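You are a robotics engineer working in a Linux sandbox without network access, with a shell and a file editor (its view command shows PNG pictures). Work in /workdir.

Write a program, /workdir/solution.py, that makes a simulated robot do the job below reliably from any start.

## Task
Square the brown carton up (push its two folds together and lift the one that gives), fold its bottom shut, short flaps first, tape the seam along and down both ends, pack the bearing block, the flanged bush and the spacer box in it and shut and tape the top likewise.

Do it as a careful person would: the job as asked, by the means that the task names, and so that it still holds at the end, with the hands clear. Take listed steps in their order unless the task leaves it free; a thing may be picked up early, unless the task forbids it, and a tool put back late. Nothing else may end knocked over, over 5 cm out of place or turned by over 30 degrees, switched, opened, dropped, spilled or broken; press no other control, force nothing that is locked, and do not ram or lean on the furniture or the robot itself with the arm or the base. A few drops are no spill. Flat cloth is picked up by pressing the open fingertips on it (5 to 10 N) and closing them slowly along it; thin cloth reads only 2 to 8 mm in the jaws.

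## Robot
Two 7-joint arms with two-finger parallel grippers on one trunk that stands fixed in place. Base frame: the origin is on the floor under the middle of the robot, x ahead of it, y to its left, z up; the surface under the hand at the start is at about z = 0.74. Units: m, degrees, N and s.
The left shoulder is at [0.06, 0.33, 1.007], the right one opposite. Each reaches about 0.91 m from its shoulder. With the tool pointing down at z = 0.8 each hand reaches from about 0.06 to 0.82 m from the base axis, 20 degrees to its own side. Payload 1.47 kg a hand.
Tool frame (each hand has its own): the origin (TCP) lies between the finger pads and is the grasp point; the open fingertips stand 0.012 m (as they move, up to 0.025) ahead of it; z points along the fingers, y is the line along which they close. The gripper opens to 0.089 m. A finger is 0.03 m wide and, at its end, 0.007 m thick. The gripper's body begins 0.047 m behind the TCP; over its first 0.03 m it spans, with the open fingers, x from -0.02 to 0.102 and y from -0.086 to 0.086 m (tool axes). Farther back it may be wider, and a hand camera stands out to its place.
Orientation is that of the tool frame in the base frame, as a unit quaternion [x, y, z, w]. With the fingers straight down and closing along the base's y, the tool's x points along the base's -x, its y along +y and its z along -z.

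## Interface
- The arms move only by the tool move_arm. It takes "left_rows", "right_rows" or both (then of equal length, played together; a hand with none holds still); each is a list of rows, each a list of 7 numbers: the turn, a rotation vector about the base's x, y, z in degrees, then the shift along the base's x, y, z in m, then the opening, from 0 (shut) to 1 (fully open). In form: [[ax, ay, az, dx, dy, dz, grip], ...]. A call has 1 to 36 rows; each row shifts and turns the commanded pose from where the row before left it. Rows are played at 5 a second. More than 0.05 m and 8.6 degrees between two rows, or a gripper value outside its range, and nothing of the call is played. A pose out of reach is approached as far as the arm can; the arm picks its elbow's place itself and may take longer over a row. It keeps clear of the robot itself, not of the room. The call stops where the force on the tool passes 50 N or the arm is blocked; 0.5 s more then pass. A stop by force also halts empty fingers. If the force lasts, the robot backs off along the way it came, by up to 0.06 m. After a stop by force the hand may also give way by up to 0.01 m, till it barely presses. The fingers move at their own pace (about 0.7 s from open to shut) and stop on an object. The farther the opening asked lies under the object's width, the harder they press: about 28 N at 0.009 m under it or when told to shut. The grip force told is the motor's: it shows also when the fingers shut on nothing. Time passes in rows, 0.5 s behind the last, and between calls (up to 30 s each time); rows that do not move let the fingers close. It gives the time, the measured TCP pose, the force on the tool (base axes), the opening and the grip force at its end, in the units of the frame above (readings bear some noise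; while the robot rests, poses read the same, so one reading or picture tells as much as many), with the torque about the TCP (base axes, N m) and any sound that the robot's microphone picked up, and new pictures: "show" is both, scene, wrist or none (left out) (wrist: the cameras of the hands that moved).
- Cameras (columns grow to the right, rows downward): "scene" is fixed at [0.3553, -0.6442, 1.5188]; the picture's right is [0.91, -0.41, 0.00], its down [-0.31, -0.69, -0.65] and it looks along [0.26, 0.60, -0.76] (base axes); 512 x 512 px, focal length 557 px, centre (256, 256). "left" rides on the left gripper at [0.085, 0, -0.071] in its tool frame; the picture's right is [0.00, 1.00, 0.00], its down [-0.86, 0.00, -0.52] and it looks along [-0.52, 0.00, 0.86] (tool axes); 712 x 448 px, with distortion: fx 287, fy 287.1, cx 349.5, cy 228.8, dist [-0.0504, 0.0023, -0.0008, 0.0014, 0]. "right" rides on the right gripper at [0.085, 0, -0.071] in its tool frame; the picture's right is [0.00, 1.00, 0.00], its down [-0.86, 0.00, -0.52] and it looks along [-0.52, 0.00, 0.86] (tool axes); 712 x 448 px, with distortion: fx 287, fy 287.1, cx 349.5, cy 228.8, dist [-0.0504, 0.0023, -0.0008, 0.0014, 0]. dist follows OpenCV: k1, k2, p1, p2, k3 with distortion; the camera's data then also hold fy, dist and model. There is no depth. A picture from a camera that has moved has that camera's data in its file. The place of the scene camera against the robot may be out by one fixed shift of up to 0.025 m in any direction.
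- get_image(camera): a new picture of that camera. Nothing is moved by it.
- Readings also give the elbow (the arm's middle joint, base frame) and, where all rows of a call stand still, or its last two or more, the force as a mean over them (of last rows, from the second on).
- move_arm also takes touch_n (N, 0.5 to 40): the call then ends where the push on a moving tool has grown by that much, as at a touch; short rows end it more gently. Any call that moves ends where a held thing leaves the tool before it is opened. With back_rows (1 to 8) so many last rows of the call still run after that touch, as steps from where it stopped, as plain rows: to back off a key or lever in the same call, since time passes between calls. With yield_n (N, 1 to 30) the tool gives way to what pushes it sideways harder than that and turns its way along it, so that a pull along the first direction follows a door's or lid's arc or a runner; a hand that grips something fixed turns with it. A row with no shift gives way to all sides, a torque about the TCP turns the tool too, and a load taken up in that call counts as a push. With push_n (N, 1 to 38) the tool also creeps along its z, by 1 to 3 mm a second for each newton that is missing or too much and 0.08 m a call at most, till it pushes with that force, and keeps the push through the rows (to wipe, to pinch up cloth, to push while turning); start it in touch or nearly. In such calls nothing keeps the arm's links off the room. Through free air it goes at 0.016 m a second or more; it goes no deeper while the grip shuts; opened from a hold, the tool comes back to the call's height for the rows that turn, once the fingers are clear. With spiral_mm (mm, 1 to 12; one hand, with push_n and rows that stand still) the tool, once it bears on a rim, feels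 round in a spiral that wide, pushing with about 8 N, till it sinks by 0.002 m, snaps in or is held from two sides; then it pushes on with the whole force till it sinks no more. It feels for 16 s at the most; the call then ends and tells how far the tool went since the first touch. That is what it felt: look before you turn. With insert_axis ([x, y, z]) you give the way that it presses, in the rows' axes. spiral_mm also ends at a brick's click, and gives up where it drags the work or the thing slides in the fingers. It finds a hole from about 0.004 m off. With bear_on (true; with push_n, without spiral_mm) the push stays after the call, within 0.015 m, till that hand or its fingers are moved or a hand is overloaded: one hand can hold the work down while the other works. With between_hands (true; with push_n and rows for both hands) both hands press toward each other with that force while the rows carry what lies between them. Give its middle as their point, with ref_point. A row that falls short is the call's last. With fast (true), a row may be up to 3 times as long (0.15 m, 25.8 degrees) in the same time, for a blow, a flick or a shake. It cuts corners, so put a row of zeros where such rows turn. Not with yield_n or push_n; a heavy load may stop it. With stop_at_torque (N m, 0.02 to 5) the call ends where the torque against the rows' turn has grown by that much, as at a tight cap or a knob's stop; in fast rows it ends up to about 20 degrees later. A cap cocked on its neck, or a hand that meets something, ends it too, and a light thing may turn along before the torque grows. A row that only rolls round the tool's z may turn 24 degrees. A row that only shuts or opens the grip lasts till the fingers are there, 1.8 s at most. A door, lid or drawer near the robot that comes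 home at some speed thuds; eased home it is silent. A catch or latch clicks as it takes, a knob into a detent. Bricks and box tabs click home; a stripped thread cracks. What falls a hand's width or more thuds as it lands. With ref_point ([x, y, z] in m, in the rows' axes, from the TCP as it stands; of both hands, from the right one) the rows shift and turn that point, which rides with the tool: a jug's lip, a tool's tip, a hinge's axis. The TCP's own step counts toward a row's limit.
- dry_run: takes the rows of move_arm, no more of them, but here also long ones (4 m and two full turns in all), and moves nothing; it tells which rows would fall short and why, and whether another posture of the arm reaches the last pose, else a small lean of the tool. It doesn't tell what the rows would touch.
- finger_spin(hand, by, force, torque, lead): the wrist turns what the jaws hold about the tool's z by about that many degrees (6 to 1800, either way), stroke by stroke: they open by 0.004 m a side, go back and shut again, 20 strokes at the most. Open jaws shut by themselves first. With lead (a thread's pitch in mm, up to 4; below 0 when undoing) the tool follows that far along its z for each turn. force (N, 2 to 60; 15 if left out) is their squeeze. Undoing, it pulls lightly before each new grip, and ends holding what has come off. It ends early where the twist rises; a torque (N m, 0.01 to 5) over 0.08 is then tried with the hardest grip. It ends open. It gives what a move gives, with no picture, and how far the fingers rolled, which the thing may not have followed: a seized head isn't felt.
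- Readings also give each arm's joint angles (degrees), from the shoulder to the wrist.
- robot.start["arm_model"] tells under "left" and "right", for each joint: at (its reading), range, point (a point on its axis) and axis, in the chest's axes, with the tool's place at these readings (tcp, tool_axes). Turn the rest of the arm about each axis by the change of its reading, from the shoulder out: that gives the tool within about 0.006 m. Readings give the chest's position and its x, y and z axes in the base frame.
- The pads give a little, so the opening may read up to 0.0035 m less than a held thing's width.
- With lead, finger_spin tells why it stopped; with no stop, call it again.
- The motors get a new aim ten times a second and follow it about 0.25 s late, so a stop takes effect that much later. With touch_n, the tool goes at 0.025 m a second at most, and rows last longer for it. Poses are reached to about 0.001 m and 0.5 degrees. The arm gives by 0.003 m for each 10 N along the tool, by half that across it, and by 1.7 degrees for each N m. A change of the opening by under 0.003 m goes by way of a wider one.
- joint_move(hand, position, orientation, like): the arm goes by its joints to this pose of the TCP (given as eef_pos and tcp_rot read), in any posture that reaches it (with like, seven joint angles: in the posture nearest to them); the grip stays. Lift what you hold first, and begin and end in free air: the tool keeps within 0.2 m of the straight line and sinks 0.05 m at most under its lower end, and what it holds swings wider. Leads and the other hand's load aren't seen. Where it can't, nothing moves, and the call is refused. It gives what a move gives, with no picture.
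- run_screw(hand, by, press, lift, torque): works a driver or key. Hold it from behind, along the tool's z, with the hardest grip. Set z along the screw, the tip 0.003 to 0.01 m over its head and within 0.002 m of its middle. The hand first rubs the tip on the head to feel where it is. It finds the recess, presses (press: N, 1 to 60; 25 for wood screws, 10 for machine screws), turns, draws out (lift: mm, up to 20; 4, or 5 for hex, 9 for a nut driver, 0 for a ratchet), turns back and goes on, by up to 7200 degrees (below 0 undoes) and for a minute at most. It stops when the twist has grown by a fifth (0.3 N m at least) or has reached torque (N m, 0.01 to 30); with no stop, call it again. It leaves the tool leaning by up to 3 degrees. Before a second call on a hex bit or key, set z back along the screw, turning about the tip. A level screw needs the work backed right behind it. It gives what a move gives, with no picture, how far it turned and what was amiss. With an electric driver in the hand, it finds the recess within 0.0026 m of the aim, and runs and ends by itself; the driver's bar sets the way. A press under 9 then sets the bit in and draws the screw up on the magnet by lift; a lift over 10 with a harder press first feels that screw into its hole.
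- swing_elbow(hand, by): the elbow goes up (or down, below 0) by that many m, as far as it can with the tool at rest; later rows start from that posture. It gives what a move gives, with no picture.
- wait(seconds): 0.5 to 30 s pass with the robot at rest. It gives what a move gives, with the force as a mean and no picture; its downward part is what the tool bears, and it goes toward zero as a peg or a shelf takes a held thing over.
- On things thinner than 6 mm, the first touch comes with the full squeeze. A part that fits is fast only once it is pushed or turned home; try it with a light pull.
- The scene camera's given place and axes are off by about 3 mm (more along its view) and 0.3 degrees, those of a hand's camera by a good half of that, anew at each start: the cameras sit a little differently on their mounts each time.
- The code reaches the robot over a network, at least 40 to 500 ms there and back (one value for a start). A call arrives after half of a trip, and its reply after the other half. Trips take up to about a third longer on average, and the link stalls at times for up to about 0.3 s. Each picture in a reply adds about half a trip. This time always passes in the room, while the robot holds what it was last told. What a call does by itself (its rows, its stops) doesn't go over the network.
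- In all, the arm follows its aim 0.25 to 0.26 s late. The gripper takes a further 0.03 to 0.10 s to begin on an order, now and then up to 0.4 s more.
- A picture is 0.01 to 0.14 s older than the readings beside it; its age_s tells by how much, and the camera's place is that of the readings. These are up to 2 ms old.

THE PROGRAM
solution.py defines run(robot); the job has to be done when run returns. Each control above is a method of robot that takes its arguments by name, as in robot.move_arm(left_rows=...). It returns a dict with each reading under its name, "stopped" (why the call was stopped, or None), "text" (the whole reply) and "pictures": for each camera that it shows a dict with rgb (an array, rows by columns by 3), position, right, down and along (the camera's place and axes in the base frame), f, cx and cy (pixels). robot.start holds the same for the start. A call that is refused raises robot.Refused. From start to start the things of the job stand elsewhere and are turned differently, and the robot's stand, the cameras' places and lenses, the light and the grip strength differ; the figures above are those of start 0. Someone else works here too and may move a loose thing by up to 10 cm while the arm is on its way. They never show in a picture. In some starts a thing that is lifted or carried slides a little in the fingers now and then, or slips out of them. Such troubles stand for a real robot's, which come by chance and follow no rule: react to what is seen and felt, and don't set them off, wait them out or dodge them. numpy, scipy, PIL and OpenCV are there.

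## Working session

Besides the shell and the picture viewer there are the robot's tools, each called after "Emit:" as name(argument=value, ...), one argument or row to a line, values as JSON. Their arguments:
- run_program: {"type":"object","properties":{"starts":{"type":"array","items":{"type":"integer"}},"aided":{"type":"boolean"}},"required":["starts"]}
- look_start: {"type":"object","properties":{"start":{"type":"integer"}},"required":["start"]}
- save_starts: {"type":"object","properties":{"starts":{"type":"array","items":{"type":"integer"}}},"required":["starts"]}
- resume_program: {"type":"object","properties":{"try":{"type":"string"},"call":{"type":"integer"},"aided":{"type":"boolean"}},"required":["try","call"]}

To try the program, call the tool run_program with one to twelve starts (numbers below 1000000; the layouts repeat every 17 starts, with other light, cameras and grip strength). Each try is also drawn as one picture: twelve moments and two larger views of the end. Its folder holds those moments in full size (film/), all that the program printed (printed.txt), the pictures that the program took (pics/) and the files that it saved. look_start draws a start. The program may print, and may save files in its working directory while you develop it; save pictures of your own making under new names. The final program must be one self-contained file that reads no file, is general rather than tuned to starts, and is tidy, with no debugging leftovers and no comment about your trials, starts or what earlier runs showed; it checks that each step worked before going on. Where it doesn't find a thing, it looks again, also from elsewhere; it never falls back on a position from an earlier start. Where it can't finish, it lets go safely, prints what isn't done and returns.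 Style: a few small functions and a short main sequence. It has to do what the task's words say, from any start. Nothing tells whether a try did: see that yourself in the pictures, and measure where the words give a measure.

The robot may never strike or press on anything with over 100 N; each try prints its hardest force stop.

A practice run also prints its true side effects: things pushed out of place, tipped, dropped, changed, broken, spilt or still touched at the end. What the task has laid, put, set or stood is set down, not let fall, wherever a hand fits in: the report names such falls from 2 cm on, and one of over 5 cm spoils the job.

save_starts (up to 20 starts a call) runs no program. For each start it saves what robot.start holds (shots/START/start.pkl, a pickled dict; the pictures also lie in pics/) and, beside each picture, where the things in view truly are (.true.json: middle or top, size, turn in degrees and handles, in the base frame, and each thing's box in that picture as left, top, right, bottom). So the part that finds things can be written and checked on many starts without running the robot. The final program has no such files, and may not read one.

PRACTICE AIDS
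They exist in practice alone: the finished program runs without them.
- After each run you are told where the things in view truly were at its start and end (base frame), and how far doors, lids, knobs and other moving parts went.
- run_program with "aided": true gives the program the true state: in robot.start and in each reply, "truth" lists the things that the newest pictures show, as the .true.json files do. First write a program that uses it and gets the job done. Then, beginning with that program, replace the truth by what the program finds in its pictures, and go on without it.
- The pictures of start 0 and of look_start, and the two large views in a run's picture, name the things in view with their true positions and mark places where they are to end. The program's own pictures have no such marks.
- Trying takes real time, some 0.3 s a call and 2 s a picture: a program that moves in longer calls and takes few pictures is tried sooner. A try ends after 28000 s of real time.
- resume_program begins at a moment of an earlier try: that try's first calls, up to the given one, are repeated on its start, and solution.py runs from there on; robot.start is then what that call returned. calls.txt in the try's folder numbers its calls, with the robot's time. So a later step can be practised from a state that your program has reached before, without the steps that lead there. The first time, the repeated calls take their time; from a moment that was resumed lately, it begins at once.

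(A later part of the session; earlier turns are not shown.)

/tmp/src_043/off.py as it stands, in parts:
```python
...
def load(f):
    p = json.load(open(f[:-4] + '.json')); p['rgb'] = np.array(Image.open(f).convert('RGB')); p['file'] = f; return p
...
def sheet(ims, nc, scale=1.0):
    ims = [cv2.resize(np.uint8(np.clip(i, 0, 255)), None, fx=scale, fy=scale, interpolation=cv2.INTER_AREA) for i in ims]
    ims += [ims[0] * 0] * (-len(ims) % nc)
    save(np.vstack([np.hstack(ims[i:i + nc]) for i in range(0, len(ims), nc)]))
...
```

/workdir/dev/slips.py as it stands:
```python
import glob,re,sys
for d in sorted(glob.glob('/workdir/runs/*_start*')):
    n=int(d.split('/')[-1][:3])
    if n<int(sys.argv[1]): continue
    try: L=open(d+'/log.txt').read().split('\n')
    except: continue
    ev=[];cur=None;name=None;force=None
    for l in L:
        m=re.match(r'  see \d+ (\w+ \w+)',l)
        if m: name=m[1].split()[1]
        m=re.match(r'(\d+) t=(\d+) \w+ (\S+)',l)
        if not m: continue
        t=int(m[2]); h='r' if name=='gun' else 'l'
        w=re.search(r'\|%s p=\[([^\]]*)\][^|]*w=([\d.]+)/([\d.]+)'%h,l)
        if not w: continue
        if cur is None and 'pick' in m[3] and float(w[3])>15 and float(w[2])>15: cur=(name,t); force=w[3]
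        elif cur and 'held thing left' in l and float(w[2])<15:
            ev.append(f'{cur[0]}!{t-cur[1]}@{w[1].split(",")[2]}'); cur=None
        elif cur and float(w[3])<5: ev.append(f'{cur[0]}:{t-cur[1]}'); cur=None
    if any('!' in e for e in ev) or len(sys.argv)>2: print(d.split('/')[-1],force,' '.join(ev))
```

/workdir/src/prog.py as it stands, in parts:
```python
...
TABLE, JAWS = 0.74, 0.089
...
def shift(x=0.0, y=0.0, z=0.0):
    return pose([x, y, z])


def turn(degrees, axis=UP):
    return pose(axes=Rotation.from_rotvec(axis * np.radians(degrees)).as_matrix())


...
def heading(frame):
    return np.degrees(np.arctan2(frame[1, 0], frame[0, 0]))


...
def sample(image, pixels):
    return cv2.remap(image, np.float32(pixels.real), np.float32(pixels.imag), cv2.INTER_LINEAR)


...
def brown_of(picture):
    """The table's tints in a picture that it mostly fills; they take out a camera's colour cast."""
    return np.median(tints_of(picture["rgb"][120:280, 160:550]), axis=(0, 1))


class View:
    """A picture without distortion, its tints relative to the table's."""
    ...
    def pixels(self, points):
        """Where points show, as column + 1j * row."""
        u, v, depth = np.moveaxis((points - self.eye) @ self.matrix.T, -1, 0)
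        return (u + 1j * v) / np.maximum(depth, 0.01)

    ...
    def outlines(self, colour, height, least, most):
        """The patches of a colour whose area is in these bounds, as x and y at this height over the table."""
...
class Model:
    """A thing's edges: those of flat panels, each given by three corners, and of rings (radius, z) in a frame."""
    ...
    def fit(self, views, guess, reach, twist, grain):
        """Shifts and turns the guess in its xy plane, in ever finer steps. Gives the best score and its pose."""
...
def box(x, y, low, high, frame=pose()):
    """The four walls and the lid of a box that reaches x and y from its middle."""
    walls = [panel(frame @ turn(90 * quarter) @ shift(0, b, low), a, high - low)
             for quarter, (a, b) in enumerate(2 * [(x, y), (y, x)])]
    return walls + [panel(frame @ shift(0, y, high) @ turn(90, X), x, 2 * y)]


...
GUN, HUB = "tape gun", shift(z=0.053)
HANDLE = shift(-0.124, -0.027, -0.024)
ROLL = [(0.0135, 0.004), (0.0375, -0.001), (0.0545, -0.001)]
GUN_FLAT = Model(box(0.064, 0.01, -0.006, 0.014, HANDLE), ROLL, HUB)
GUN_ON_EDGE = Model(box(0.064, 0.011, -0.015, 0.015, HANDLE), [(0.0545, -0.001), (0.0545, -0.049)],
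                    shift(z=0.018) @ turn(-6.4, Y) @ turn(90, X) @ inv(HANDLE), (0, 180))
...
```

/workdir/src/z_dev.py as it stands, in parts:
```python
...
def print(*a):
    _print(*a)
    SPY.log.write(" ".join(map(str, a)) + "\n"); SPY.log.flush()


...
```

View /workdir/v/a.png

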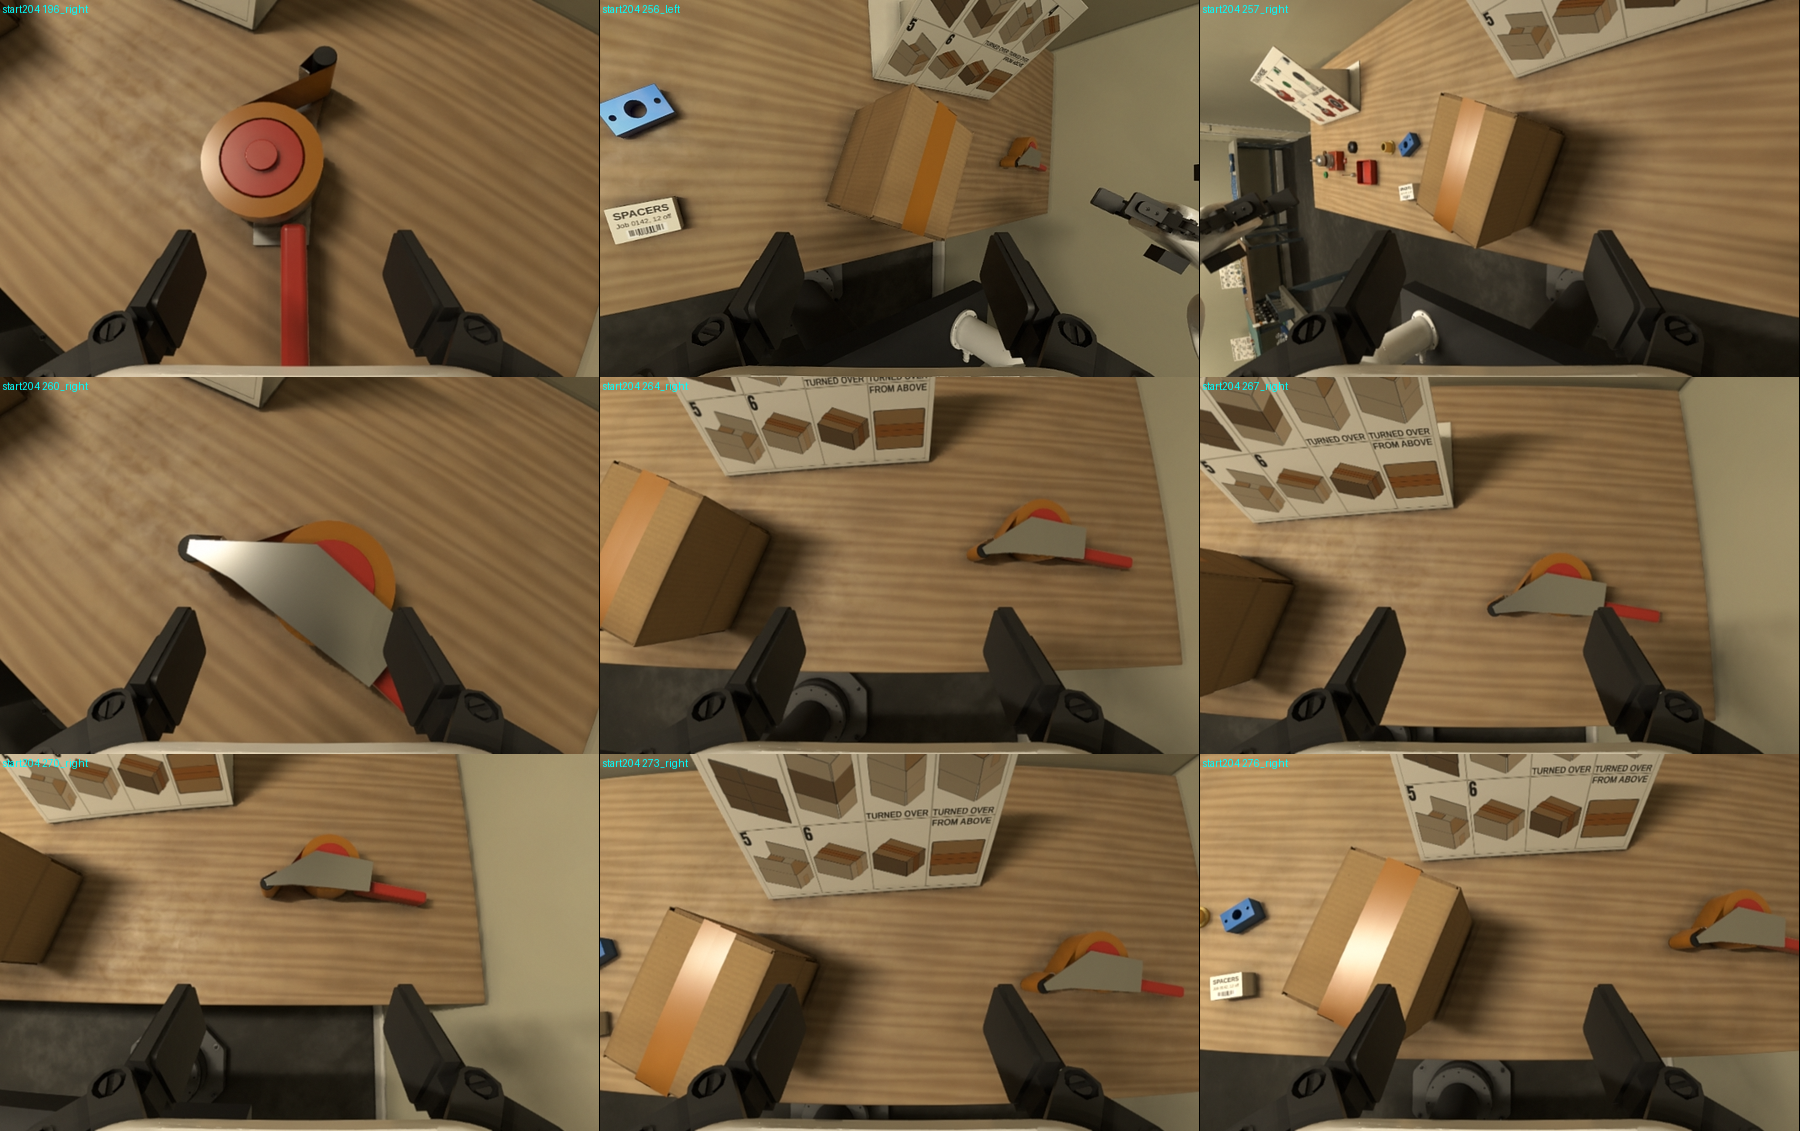

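View /workdir/runs/051_start204/film.png

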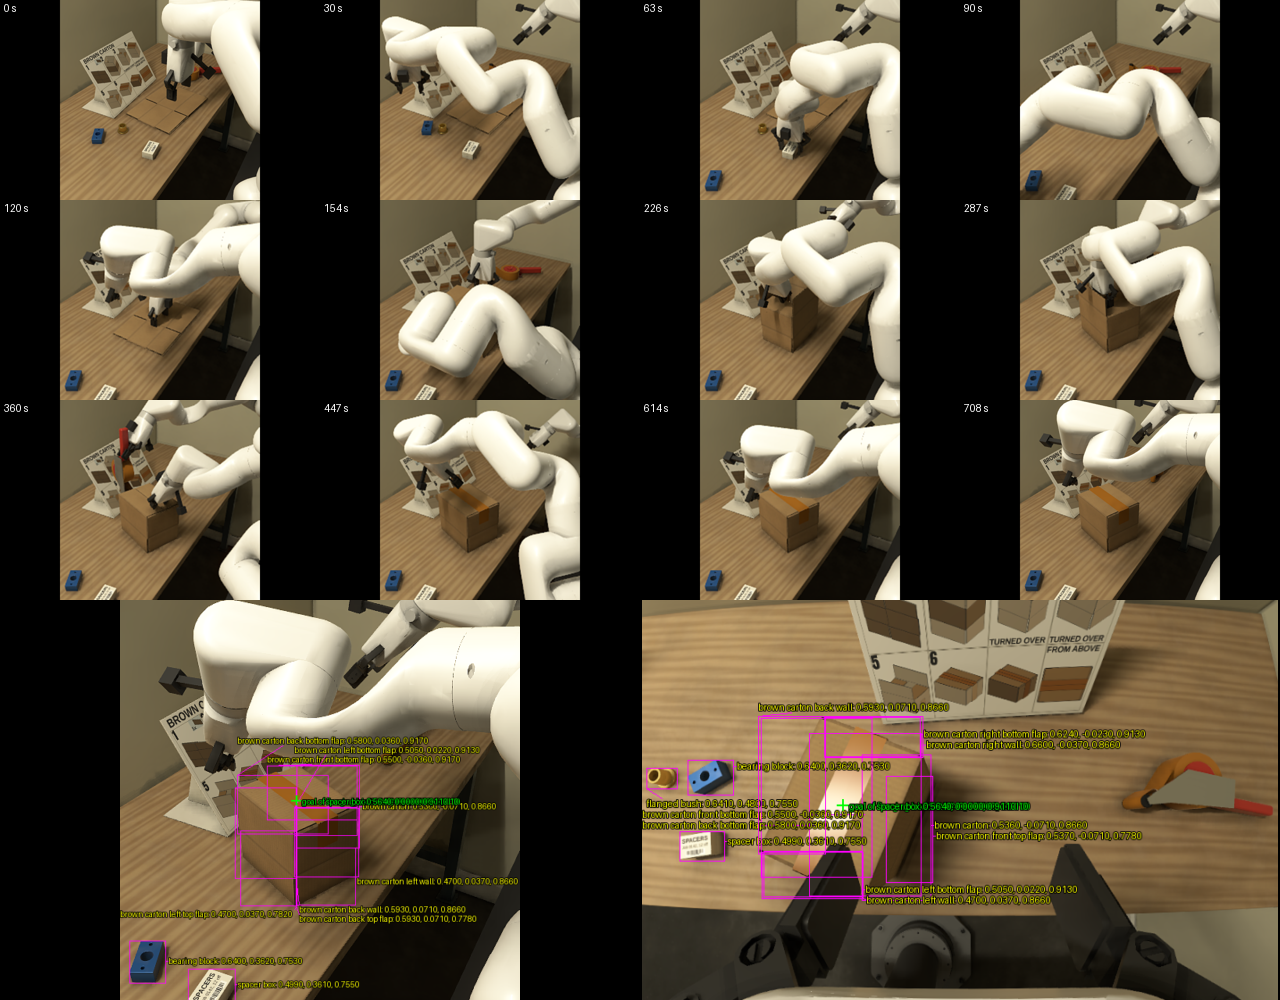

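```bash
cd /workdir/src && cp /workdir/solution.py /workdir/dev/final_b.py && mkdir -p /workdir/dev/src_b && cp a_geo.py b_arms.py c_see.py d_job.py /workdir/dev/src_b/ && cat mk.py z_dev.py sub.py; cat x4.py | head -50
```

```text
#!/usr/bin/env python3
"""mk.py [final] [truth=things,carton] [last=N] [from=RUN:STAGE] [loud=1] [extra=file]"""
import sys, pickle, base64, glob, subprocess
args = dict(a.split('=') if '=' in a else (a, 1) for a in sys.argv[1:])
src = ''.join(open(f'/workdir/src/{f}.py').read() for f in ('a_geo', 'b_arms', 'c_see', 'd_job'))
open('/workdir/src/prog.py', 'w').write(src)
if 'final' not in args:
    cfg = dict(truth=args.get('truth', '').split(','), last=int(args.get('last', 99)), loud=int(args.get('loud', 0)))
    if 'from' in args:
        run, stage = args['from'].split(':')
        d = glob.glob(f'/workdir/runs/{run}*')[0]
        n, st = pickle.load(open(d + '/states.pkl', 'rb'))[int(stage)]
        cfg.update(first=int(stage), call=n, state=base64.b64encode(st).decode())
        print('resume', d.split('/')[-1], n)
    src += f'\n\nCFG = {cfg!r}\n' + open('/workdir/src/z_dev.py').read()
    if 'extra' in args: src += open(args['extra']).read()
open('/workdir/solution.py', 'w').write(src)
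compile(src, 'solution.py', 'exec')
print(len(src.split('\n')), 'lines;', subprocess.getoutput('date'))


# ================================================================ DEV
import pickle, sys, base64, traceback, time as _time
np.set_printoptions(precision=4, suppress=True, linewidth=200)
FL = ["left bottom flap", "right bottom flap", "front bottom flap", "back bottom flap", "left top flap", "right top flap", "front top flap", "back top flap"]
LIM = np.array([[-175, 175], [-116, 118], [-175, 175], [-3, 181], [-175, 175], [-95, 178], [-175, 175]])


class Spy:
    def __init__(s, robot):
        s.r, s.start, s.Refused, s.n, s.truth, s.t, s.looks, s.arms = robot, robot.start, robot.Refused, CFG.get("call", 0), {}, robot.start.get("time", 0), [], None
        s.log = open("log.txt", "w")

    def where(s):
        fs = [f for f in traceback.extract_stack() if f.name not in ("move", "play", "go", "both", "call", "where", "look", "reposture", "attempt", "traced", "<lambda>", "<listcomp>")]
        return "/".join(f"{f.name}:{f.lineno}" for f in fs[-2:] if f.name != "run")

    def __getattr__(s, name):
        def call(**kw):
            s.n += 1
            r = getattr(s.r, name)(**kw)
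            s.t = r.get("time") or s.t
            t = r.get("truth")
            for x in ((t["things"] if isinstance(t, dict) else t) if t else []):
                s.truth[x["name"]] = dict(x, t=s.t, n=s.n)
            line = f"{s.n} t={s.t:.0f} {name[:5]} {s.where()}"
            flag = ""
            if "left_eef_pos" in r:
                for h in SIDE:
                    if h + "_rows" in kw or kw.get("hand") == h or norm(r[h + "_force"]) > 3:
                        T = pose(r[h + "_eef_pos"], Rotation.from_quat(r[h + "_tcp_rot"]).as_matrix())
                        e = step(s.arms.goal[h], T) * (name == "move_arm" and not r["stopped"])
                        F = np.array(r.get(h + "_mean force", r[h + "_force"]))
                        q = np.array(r[h + "_joint angles"])
                        line += f" |{h[0]} p={np.round(T[:3, 3], 3).tolist()} e={np.round(e[3:] * 1000).astype(int).tolist()},{norm(e[:3]):.0f} F={F.round(1).tolist()} w={r[h + '_width'] * 1000:.1f}/{r[h + '_finger_force']:.1f} J={np.round(q).astype(int).tolist()}".replace(", ", ",")
                        if norm(e[3:]) > 0.005 + 0.001 * norm(F) and not r["stopped"] or norm(e[:3]) > 5: flag += " ERR"
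                        if np.minimum(q - LIM[:, 0], LIM[:, 1] - q).min() < 6: flag += " LIM"
                        if norm(F) > 28: flag += " FORCE"
                hd = r["text"].partition("heard: ")[2].partition("\n")[0]
                if hd: line += " heard " + hd
                if hd.replace("rip", "").replace("snap", "").strip(", "): flag += " SOUND"
                if r["stopped"]:
                    line += " STOP " + r["stopped"][11:70]
                    if "as was asked" not in r["stopped"] and ("left the tool" not in r["stopped"] or any(h + " hand" in r["stopped"] for h in s.arms.loads)): flag += " STOP"
            if "out of reach" in r["text"]: flag += " ERR"
            if "ERR" in flag and not r["stopped"]: flag += " TEXT " + repr([l for l in r["text"].split("\n") if not l.startswith(("left_", "right_", "chest", "time"))])[:300]
            s.log.write(line + flag + "\n"); s.log.flush()
            for p in (r.get("pictures") or {}).values(): p["n"] = s.n
            return r
        return call

    def fresh(s):
        return {k: x for k, x in s.truth.items() if x["n"] >= s.n - 1}

    def state(s):
        T = s.fresh()
        g = lambda n: f"{T['brown carton ' + n]['now']:.0f}" if "brown carton " + n in T else "?"
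        return " ".join(["walls", g("left wall"), g("right wall"), g("back wall"), "bot"] + [g(n) for n in FL[:4]] + ["top"] + [g(n) for n in FL[4:]])


_print = print
def print(*a):
    _print(*a)
    SPY.log.write(" ".join(map(str, a)) + "\n"); SPY.log.flush()


def true_carton(T, shape, guess):
    if shape == "flat":
        if "brown carton" in T:
            c = T["brown carton"]
            return shift(*c["centre"][:2], TABLE) @ turn(c["yaw"] + 90), 0
        a, b = np.array(T["brown carton left bottom flap"]["pivot"]), np.array(T["brown carton back bottom flap"]["pivot"])
        ax = np.array(T["brown carton left wall"]["axis"])
        return shift(*a[:2], TABLE) @ aim(UP, -ax) @ shift(0.047, -0.025), 0
    loc = {"brown carton": [0, 0, -0.07675], "brown carton back wall": [0, 0, 0.07675], "brown carton left wall": [0, 0.10175, 0], "brown carton right wall": [0, -0.10175, 0]}
    P, Q = [], []
    for n, x in T.items():
        if n in loc:
            P.append(loc[n]); Q.append(x["centre"])
        elif n.endswith("flap") and n.startswith("brown"):
            w, e = n.split()[2:4]
            s = 1 if e == "top" else -1
            P.append({"left": [s * .047, .1, 0], "right": [s * .047, -.1, 0], "front": [s * .0505, 0, -.075], "back": [s * .0505, 0, .075]}[w]); Q.append(x["pivot"])
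    P, Q = np.array(P), np.array(Q)
    R = Rotation.align_vectors(Q - Q.mean(0), P - P.mean(0))[0].as_matrix()
    c = Q.mean(0) - R @ P.mean(0)
    axes = np.c_[R, -R].T
    return shift(c[0], c[1], guess[2, 3]) @ aim(UP, axes[np.argmax(axes @ guess[:3, 0])]), (round(c[2] - guess[2, 3], 4), round(np.degrees(np.arccos(min(1, axes[:, 2].max()))), 1))


def true_thing(T, name):
    x = T.get("red tape gun" if name == "tape gun" else name)
    if x is None: return None
    if name == "tape gun": return pose(x["centre"]) @ turn(x["yaw"]) @ shift(0.035, 0.011, -0.029)
    return shift(*x["centre"][:2], TABLE) @ turn(0 if "bush" in name else x["yaw"])


def fmt(T):
    return "None" if T is None else f"({T[0, 3]:.3f},{T[1, 3]:.3f},{heading(T):.1f})"


def dif(A, B, sym=360):
    if A is None or B is None: return "n/a"
    D = inv(A) @ B
    return f"[{D[0, 3] * 1000:.1f},{D[1, 3] * 1000:.1f},{(heading(D) + sym / 2) % sym - sym / 2:.1f}]"


_find, _find_carton, _fit, _vinit, _gih, _roll = find, find_carton, Model.fit, View.__init__, gun_in_hand, Roller.roll
SC = []
def log(*a): SPY.log.write(" ".join(map(str, a)).replace("np.float64", "") + "\n"); SPY.log.flush()
def fit(*a):
    r = _fit(*a); SC.append(round(float(r[0]), 2)); return r
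def vinit(self, picture, brown):
    _vinit(self, picture, brown); self.n = picture["n"]
def roll(self, *a):
    r = _roll(self, *a); log("  rolled", a[-1], "rips", r, "offset", (self.offset * 1000).round(1)); return r
Model.fit, View.__init__, Roller.roll = fit, vinit, roll
def gun_in_hand(view, e):
    g = _gih(view, e); log("  inhand", ((inv(e @ ROLLER) @ g @ ROLLER)[:3, 3] * 1000).round(1), step(e, g)[:3].round(1), SC[-1]); return g


def find(views, name):
    SC.clear()
    v = _find(views, name)
    t = true_thing(SPY.fresh(), name)
    SPY.looks.append(dict(kind=name, n=SPY.n, ns=[w.n for w in views], truth=SPY.fresh(), got=v))
    log("  see", SPY.n, name, "true", fmt(t), "vis", fmt(v and v[0]), v and v[1], dif(t, v and v[0], 180), sorted(SC)[::-1][:3])
    return v


def find_carton(views, shape, guess, wide):
    v = _find_carton(views, shape, guess, wide)
    try:
        t, extra = true_carton(SPY.fresh(), shape, guess)
    except Exception:
        t, extra = None, ""
    SPY.looks.append(dict(kind="carton", shape=shape, guess=guess, n=SPY.n, ns=[w.n for w in views], truth=SPY.fresh(), true=t, got=v))
    log(f"  carton {SPY.n} {shape}: score {SC[-1]} off plan {dif(guess, v)}", f"err {dif(t, v)} {extra} {SPY.state()}" if t is not None else "")
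    return v


def peek(*cams):
    for cam in cams:
        SPY.get_image(camera=cam)
    print("  peek", SPY.n, SPY.state())


def run(robot):
    global SPY
    SPY = Spy(robot)
    if "state" in CFG:
        job, arms = Job.__new__(Job), Arms.__new__(Arms)
        job.__dict__, arms.__dict__ = pickle.loads(base64.b64decode(CFG["state"]))
        job.arms, arms.robot = arms, SPY
    else:
        job = Job(SPY)
    SPY.arms = job.arms
    states = {}
    def keep(i):
        a = {k: v for k, v in job.arms.__dict__.items() if k != "robot"}
        a["reply"] = {k: v for k, v in a["reply"].items() if k not in ("pictures", "truth")}
        states[i] = (SPY.n, pickle.dumps(({k: v for k, v in job.__dict__.items() if k != "arms"}, a)))
    def traced(job, do, *a):
        try:
            do(job, *a)
        except (Trouble, robot.Refused) as e:
            print("TROUBLE", SPY.n, STEPS[i][0], repr(e)[:160], [f"{f.name}:{f.lineno}" for f in traceback.extract_tb(e.__traceback__)][1:3])
            raise
    try:
        for i in range(CFG.get("first", 0), min(len(STEPS), CFG.get("last", 99) + 1)):
            keep(i)
            log(f"S{i} {STEPS[i][0]} call {SPY.n} t={SPY.t:.0f}" + (f" work {fmt(job.work)}" if i == 1 else ""))
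            e = attempt(job, traced, *STEPS[i][1:])
            if e:
                print("GAVE UP", i, STEPS[i][0], e); break
        else:
            keep(i + 1)
            print(f"DONE call {SPY.n} t={SPY.t:.0f}")
    except Exception:
        print(traceback.format_exc()[-900:])
    pickle.dump(states, open("states.pkl", "wb")); pickle.dump(SPY.looks, open("looks.pkl", "wb"))
def sub(f, a, b, n=1):
    s = open(f).read(); assert s.count(a) == n, (f, a, s.count(a)); open(f, 'w').write(s.replace(a, b))
def cut(f, a, b, new):
    s = open(f).read(); i = s.index(a); j = s.index(b, i); open(f, 'w').write(s[:i] + new + s[j:])

def probe(job):
    for name in PARTS:
        job.arms.go("left", overview(1, 0.5, 0.5))
        try:
            locate(job, "left", name); print(name, in_carton(job, name))
        except Trouble as e: print(e)
STEPS[17] = ("probe", probe)
```

```bash
cd /workdir && python3 dev/slips.py 30 | cut -c1-220; cat dev/lg.sh; head -30 src/k.py
```

```text
040_start15 27.6 box!2@0.814 box:9 bush:9 block:10 gun:105 bush:23 block:23 box:22 gun:101
040_start3 27.2 bush:9 box:9 block:9 gun!2@0.923 gun:100 bush:21 block:22 box:22
040_start4 27.4 bush:7 block:8 box!2@0.813 box:9 gun:97 gun:99
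042_start20 19.6 bush:8 box:9 block:10 gun:100 bush:23 block!5@0.992
042_start22 23.4 bush:8 box!2@0.818 box:10 block:9 gun:95 bush:21 block:22
042_start26 27.9 block:10 bush:9 box!2@0.813 box:3 box:8 gun!2@0.948
043_start12 25.0 box:9 bush!2@0.81 bush!2@0.813 bush:9 block:11 gun:96 bush:22 block:22 box:22 gun:95
043_start13 27.7 box:9 block:12 bush!2@0.816 bush:11 gun:99 bush:24 block:27 box:21 gun:98
043_start23 23.1 box:10 block:9 bush:12 gun!7@0.988 gun:94 bush:23 block:25 box:24 gun:96
043_start26 27.9 block:8 bush:8 box:9 gun:91 bush:23 block:26 box:23 gun:111 gun!4@0.908 gun:112 gun:145 gun:125
043_start32 21.6 box:12 bush:10 block:11 gun!4@0.826 gun:110 bush:23 block:26 box:24 gun:124
046_start26 27.8 gun:5 gun!6@1.052 gun:95
047_start26 27.9 block:8 bush:8 box!3@0.815 box:10 gun:95 bush!2@0.822 bush:21 block:25 box:24 gun:90
047_start32 21.9 box:11 bush:10 block:10 gun:114 bush!2@0.823 bush!2@0.82 bush!8@0.989 bush:10 bush!3@0.825
047_start34 24.8 block:9 box:8 bush:12 gun:92 bush:23 block:8 block:24 box:28 box!5@0.991 box:9 box:19 gun:89
047_start38 28.9 bush:9 block:9 box!2@0.815 box:10 gun:100 bush:22 block:39 block!3@0.826 block:26 box:22 gun:98
#!/bin/bash
# lg.sh RUN from to [nojoints]
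f=$(ls -d /workdir/runs/$1* | head -1)/log.txt
awk -v a=$2 -v b=$3 '$1+0>=a && $1+0<=b' $f | sed 's/ move_//' | if [ -n "$4" ]; then sed 's/ J=[^ ]*//g'; else cat; fi
import sys, pickle, numpy as np
from off import *
def rodr(a,t):
    K=np.array([[0,-a[2],a[1]],[a[2],0,-a[0]],[-a[1],a[0],0]])
    return np.eye(3)+np.sin(t)*K+(1-np.cos(t))*K@K
class Kin:
    def __init__(s,m,chest=(0,0,1.007)):
        s.q0=np.radians(m['at']); s.lim=np.radians(m['range']); s.P=np.array(m['point'])+chest; s.A=np.array([np.array(a)/norm(a) for a in m['axis']])
        s.T=pose(np.array(m['tcp'])+chest,np.array(m['tool_axes']).T)
    def fk(s,q):
        R=np.eye(3);t=np.zeros(3);P=[];A=[]
        for i in range(7):
            p=R@s.P[i]+t;a=R@s.A[i];P.append(p);A.append(a)
            Q=rodr(a,q[i]-s.q0[i]);R=Q@R;t=Q@(t-p)+p
        return pose(t,R)@s.T,np.array(P),np.array(A)
S=pickle.load(open('/workdir/shots/0/start.pkl','rb'))
K={h:Kin(S['arm_model'][h]) for h in SIDE}
def ik(h,T,q,iters=60,centre=0.0):
    k=K[h]; q=np.array(q,float); mid=k.lim.mean(1); half=(k.lim[:,1]-k.lim[:,0])/2
    for i in range(iters):
        F,P,A=k.fk(q); d=step(F,T); e=np.r_[np.radians(d[:3])*0.3,d[3:]]
        J=np.r_[A.T*0.3,np.cross(A,F[:3,3]-P).T]
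        Jp=J.T@np.linalg.inv(J@J.T+1e-4*np.eye(6))
        dq=Jp@e
        if centre and i<iters-8: dq+=(np.eye(7)-Jp@J)@(-centre*((q-mid)/half)**5)
        m=np.abs(dq).max()
        if m>0.4: dq*=0.4/m
        q=np.clip(q+dq,k.lim[:,0],k.lim[:,1])
        if not centre and np.linalg.norm(e)<1e-5: break
    return q,np.linalg.norm(e)
```

```bash
cd /workdir/src && cat > t17.py <<'EOF'
from off import *
P='/workdir/runs/051_start204/pics/'
br=brown_of(load(P+'006_right.png'))
ims=[]
for n in (260,264,267,270,273,276):
    v=View(load(P+f'{n}_right.png'),br)
    xs,ys=np.meshgrid(np.linspace(0.72,0.52,300),np.linspace(-0.40,-0.80,600),indexing='ij')
    t=sample(v.tints,v.pixels(np.dstack([xs,ys,0*xs+TABLE+0.055])))+br
    im=np.clip(np.exp(np.dstack([t[...,0]+t[...,1],t[...,0],t[...,0]+t[...,2]]))-8,0,255).astype(np.uint8).copy()
    for k in range(0,600,30):
        for j in range(0,300,30): im[j:j+2,k:k+2]=(0,255,255)
    ims.append(im)
    print(n,[(np.round(cv2.minEnclosingCircle(o)[0],3),round(cv2.minEnclosingCircle(o)[1],3),round(cv2.contourArea(o),5)) for o in v.outlines('red',0.05,0.0003,0.02)])
sheet(ims,2,1.3)
EOF
python3 t17.py
```

```text
260 [(array([ 0.645, -0.619]), 0.032, 0.00087)]
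264 [(array([ 0.573, -0.734]), 0.045, 0.00178), (array([ 0.646, -0.623]), 0.027, 0.00058)]
267 [(array([ 0.582, -0.738]), 0.048, 0.00151), (array([ 0.644, -0.622]), 0.028, 0.00068)]
270 [(array([ 0.569, -0.737]), 0.051, 0.00206), (array([ 0.648, -0.621]), 0.026, 0.0006)]
273 [(array([ 0.578, -0.725]), 0.036, 0.00125), (array([ 0.644, -0.624]), 0.027, 0.00064)]
276 [(array([ 0.646, -0.625]), 0.026, 0.00057)]
```

View /workdir/v/a.png

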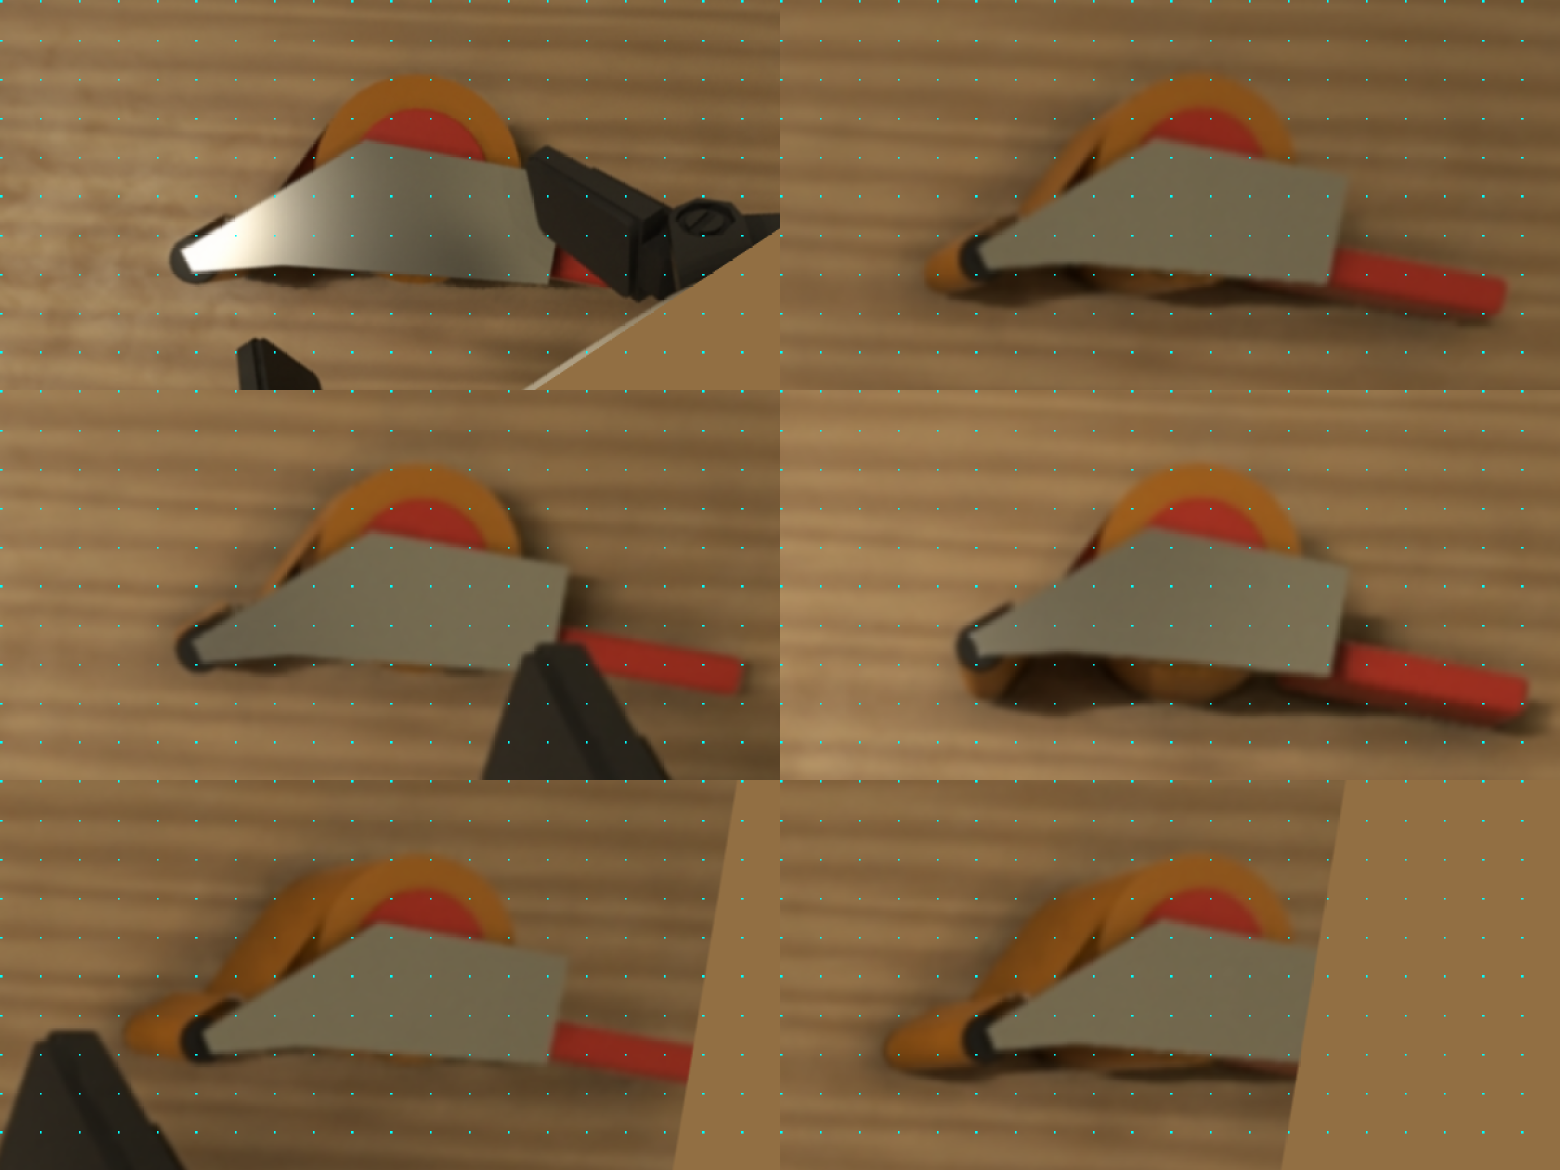

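```bash
cd /workdir && python3 - <<'EOF'
import glob,re
seen={}
for d in sorted(glob.glob('runs/04*_start*')):
    try: L=open(d+'/log.txt').read()
    except: continue
    m=re.search(r'see \d+ tape gun true \S+ vis (\S+)',L); w=re.search(r'work (\S+)',L)
    if m and w: seen[int(d.split('start')[1])%17]=(m[1],w[1])
for k in sorted(seen): print(k,seen[k])
EOF
grep -h "begin" runs/047_start38/log.txt | head -3 | cut -c1-330; grep -h "take_gun\|take:" runs/047_start38/log.txt | grep '|r' | head -5 | sed 's/|l[^|]*//' | cut -c1-250; ls runs/049_start108/pics | grep png | sed -n 22,45p | xargs
```

```text
0 ('(0.631,-0.547,32.4)', '(0.560,0.000,0.0)')
1 ('(0.822,-0.455,23.4)', '(0.594,0.000,0.0)')
2 ('(0.661,-0.524,28.7)', '(0.560,0.000,0.0)')
3 ('(0.756,-0.527,-7.7)', '(0.560,0.000,0.0)')
4 ('(0.706,-0.495,-10.3)', '(0.560,0.000,0.0)')
5 ('(0.668,-0.392,9.9)', '(0.560,0.000,0.0)')
6 ('(0.721,-0.542,9.1)', '(0.593,0.000,0.0)')
7 ('(0.578,-0.348,30.5)', '(0.560,0.042,0.0)')
8 ('(0.681,-0.573,-11.1)', '(0.560,0.000,0.0)')
9 ('(0.597,-0.351,-3.2)', '(0.560,0.039,0.0)')
10 ('(0.549,-0.530,26.8)', '(0.526,0.000,0.0)')
11 ('(0.660,-0.351,4.3)', '(0.560,0.039,0.0)')
12 ('(0.758,-0.383,17.4)', '(0.560,0.007,0.0)')
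13 ('(0.686,-0.519,-11.8)', '(0.560,0.000,0.0)')
14 ('(0.601,-0.507,88.7)', '(0.560,0.000,0.0)')
15 ('(0.576,-0.431,32.0)', '(0.490,0.000,0.0)')
16 ('(0.669,-0.539,9.5)', '(0.560,0.000,0.0)')
163 t=342 joint tape:828/begin:731 |l p=[0.493,0.028,0.946] e=[0,0,0],0 F=[-2.3,1.0,16.1] w=45.4/3.1 J=[-50,-31,86,133,50,26,160] |r p=[0.712,-0.065,1.145] e=[0,0,0],0 F=[0.1,0.7,-4.0] w=22.1/28.1 J=[1,27,16,68,32,61,116]
164 t=343 move_ tape:828/begin:732 |l p=[0.493,0.028,0.946] e=[3,1,9],1 F=[-2.0,1.6,16.2] w=45.4/3.1 J=[-50,-31,86,133,50,26,160] |r p=[0.707,-0.064,1.063] e=[-1,-1,2],0 F=[0.0,-0.1,-4.6] w=22.1/27.6 J=[0,26,17,82,37,50,107]
165 t=344 move_ tape:828/begin:734 |l p=[0.493,0.028,0.946] e=[3,1,9],1 F=[-1.7,1.1,15.7] w=45.4/3.0 J=[-50,-31,86,133,50,26,160] |r p=[0.707,-0.063,1.063] e=[-1,-1,2],0 F=[0.2,-0.3,-4.3] w=22.1/27.5 J=[0,26,17,82,37,50,107]
155 t=326 move_ take_gun:787/pick:505 |r p=[0.608,-0.505,0.881] e=[-2,0,0],0 F=[0.3,0.2,-0.2] w=88.6/0.0 J=[-12,16,0,120,122,1,-123]
158 t=329 move_ pick:508/take:209 |r p=[0.607,-0.501,0.819] e=[-1,2,-2],0 F=[0.0,-0.2,-0.7] w=48.4/0.1 J=[-3,24,-11,119,140,9,-140]
159 t=332 move_ pick:508/take:210 |r p=[0.607,-0.502,0.77] e=[-1,1,-1],0 F=[-0.2,0.1,-1.1] w=48.4/0.2 J=[0,31,-16,118,146,16,-144]
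160 t=333 move_ pick:508/take:211 |r p=[0.607,-0.502,0.769] e=[-2,1,-2],0 F=[0.4,-0.4,-0.1] w=22.1/28.6 J=[0,31,-16,118,147,16,-145]
161 t=336 move_ tape:825/take_gun:796 |r p=[0.607,-0.503,0.99] e=[-1,0,-1],1 F=[0.5,-0.1,-4.6] w=22.1/27.9 J=[-14,0,0,132,40,4,-43]
165_right.png 185_left.png 186_right.png 195_right.png 212_left.png 213_right.png 222_right.png 225_right.png 228_right.png 232_right.png 235_right.png 238_right.png 251_left.png 252_right.png 261_right.png 264_right.png 267_right.png 270_right.png 273_right.png 276_right.png 289_left.png 290_right.png 299_right.png 302_right.png
```

```bash
cd /workdir/src && cat > t18.py <<'EOF'
from off import *
from multiprocessing import Pool
OV = shift(z=0.028) @ turn(180, Y) @ shift(0.009) @ inv(HANDLE)
plate = box(0.052, 0.031, 0, -0.052, shift(-0.025, -0.015))[4:]
M = dict(flat=(GUN_FLAT,66), edge=(GUN_ON_EDGE,180),
  askew=(Model(box(0.064, 0.01, -0.006, 0.014, HANDLE), ROLL[1:2], turn(180) @ HUB),114),
  over=(Model(box(0.055, 0.01, 0.006, -0.014, shift(-0.009) @ HANDLE)+plate, [(0.0375,-0.049),(0.0545,-0.049)], OV, (20,160)),180))
def scores(view):
    r={k:(0,None) for k in M}
    for o in view.outlines('red',0.05,0.0012,0.009):
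        (x,y),_=cv2.minEnclosingCircle(o)
        if not(0.28<x<0.95 and abs(y)<0.8): continue
        for k,(m,tw) in M.items():
            s,p=m.fit([view],shift(x,y,TABLE),0.017,tw,0.004)
            if s>r[k][0]: r[k]=(s,p)
    return r
def line(tag,r): return tag+' '+' '.join(f'{k} {s:.2f}'+(f'({p[0,3]:.3f},{p[1,3]:.3f},{heading(p):.0f})' if s>.3 else '') for k,(s,p) in r.items())
def one(a):
    P,n=a
    br=brown_of(load(P+'006_right.png'))
    return line(f'{P[14:26]} {n}',scores(View(load(P+f'{n:03d}_right.png'),br)))
if __name__=='__main__':
    A=[('/workdir/runs/051_start204/pics/',n) for n in (6,196,260,264,267,270,273,276)]+[('/workdir/runs/049_start108/pics/',n) for n in (6,195,222,225,228,232,235,238)]
    for l in Pool(4).map(one,A): print(l)
EOF
nproc; time python3 t18.py
```

```text
2
051_start204 6 flat 0.55(0.633,-0.549,33) edge 0.23 askew 0.37(0.634,-0.550,-92) over 0.31(0.516,-0.618,-137)
051_start204 196 flat 0.54(0.633,-0.547,34) edge 0.15 askew 0.26 over 0.24
051_start204 260 flat 0.00 edge 0.00 askew 0.00 over 0.00
051_start204 264 flat 0.15 edge 0.22 askew 0.32(0.580,-0.723,87) over 0.49(0.577,-0.740,-101)
051_start204 267 flat 0.11 edge 0.18 askew 0.36(0.589,-0.724,86) over 0.49(0.579,-0.742,-99)
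051_start204 270 flat 0.11 edge 0.22 askew 0.25 over 0.50(0.576,-0.740,-101)
051_start204 273 flat 0.15 edge 0.30 askew 0.34(0.588,-0.738,87) over 0.44(0.579,-0.739,-100)
051_start204 276 flat 0.00 edge 0.00 askew 0.00 over 0.00
049_start108 6 flat 0.55(0.717,-0.542,9) edge 0.23 askew 0.33(0.718,-0.542,-91) over 0.29
049_start108 195 flat 0.54(0.718,-0.541,10) edge 0.19 askew 0.29 over 0.25
049_start108 222 flat 0.00 edge 0.00 askew 0.00 over 0.00
049_start108 225 flat 0.00 edge 0.00 askew 0.00 over 0.00
049_start108 228 flat 0.00 edge 0.00 askew 0.00 over 0.00
049_start108 232 flat 0.00 edge 0.00 askew 0.00 over 0.00
049_start108 235 flat 0.00 edge 0.00 askew 0.00 over 0.00
049_start108 238 flat 0.00 edge 0.00 askew 0.00 over 0.00
real	0m7.841s
user	0m13.985s
sys	0m0.309s
```

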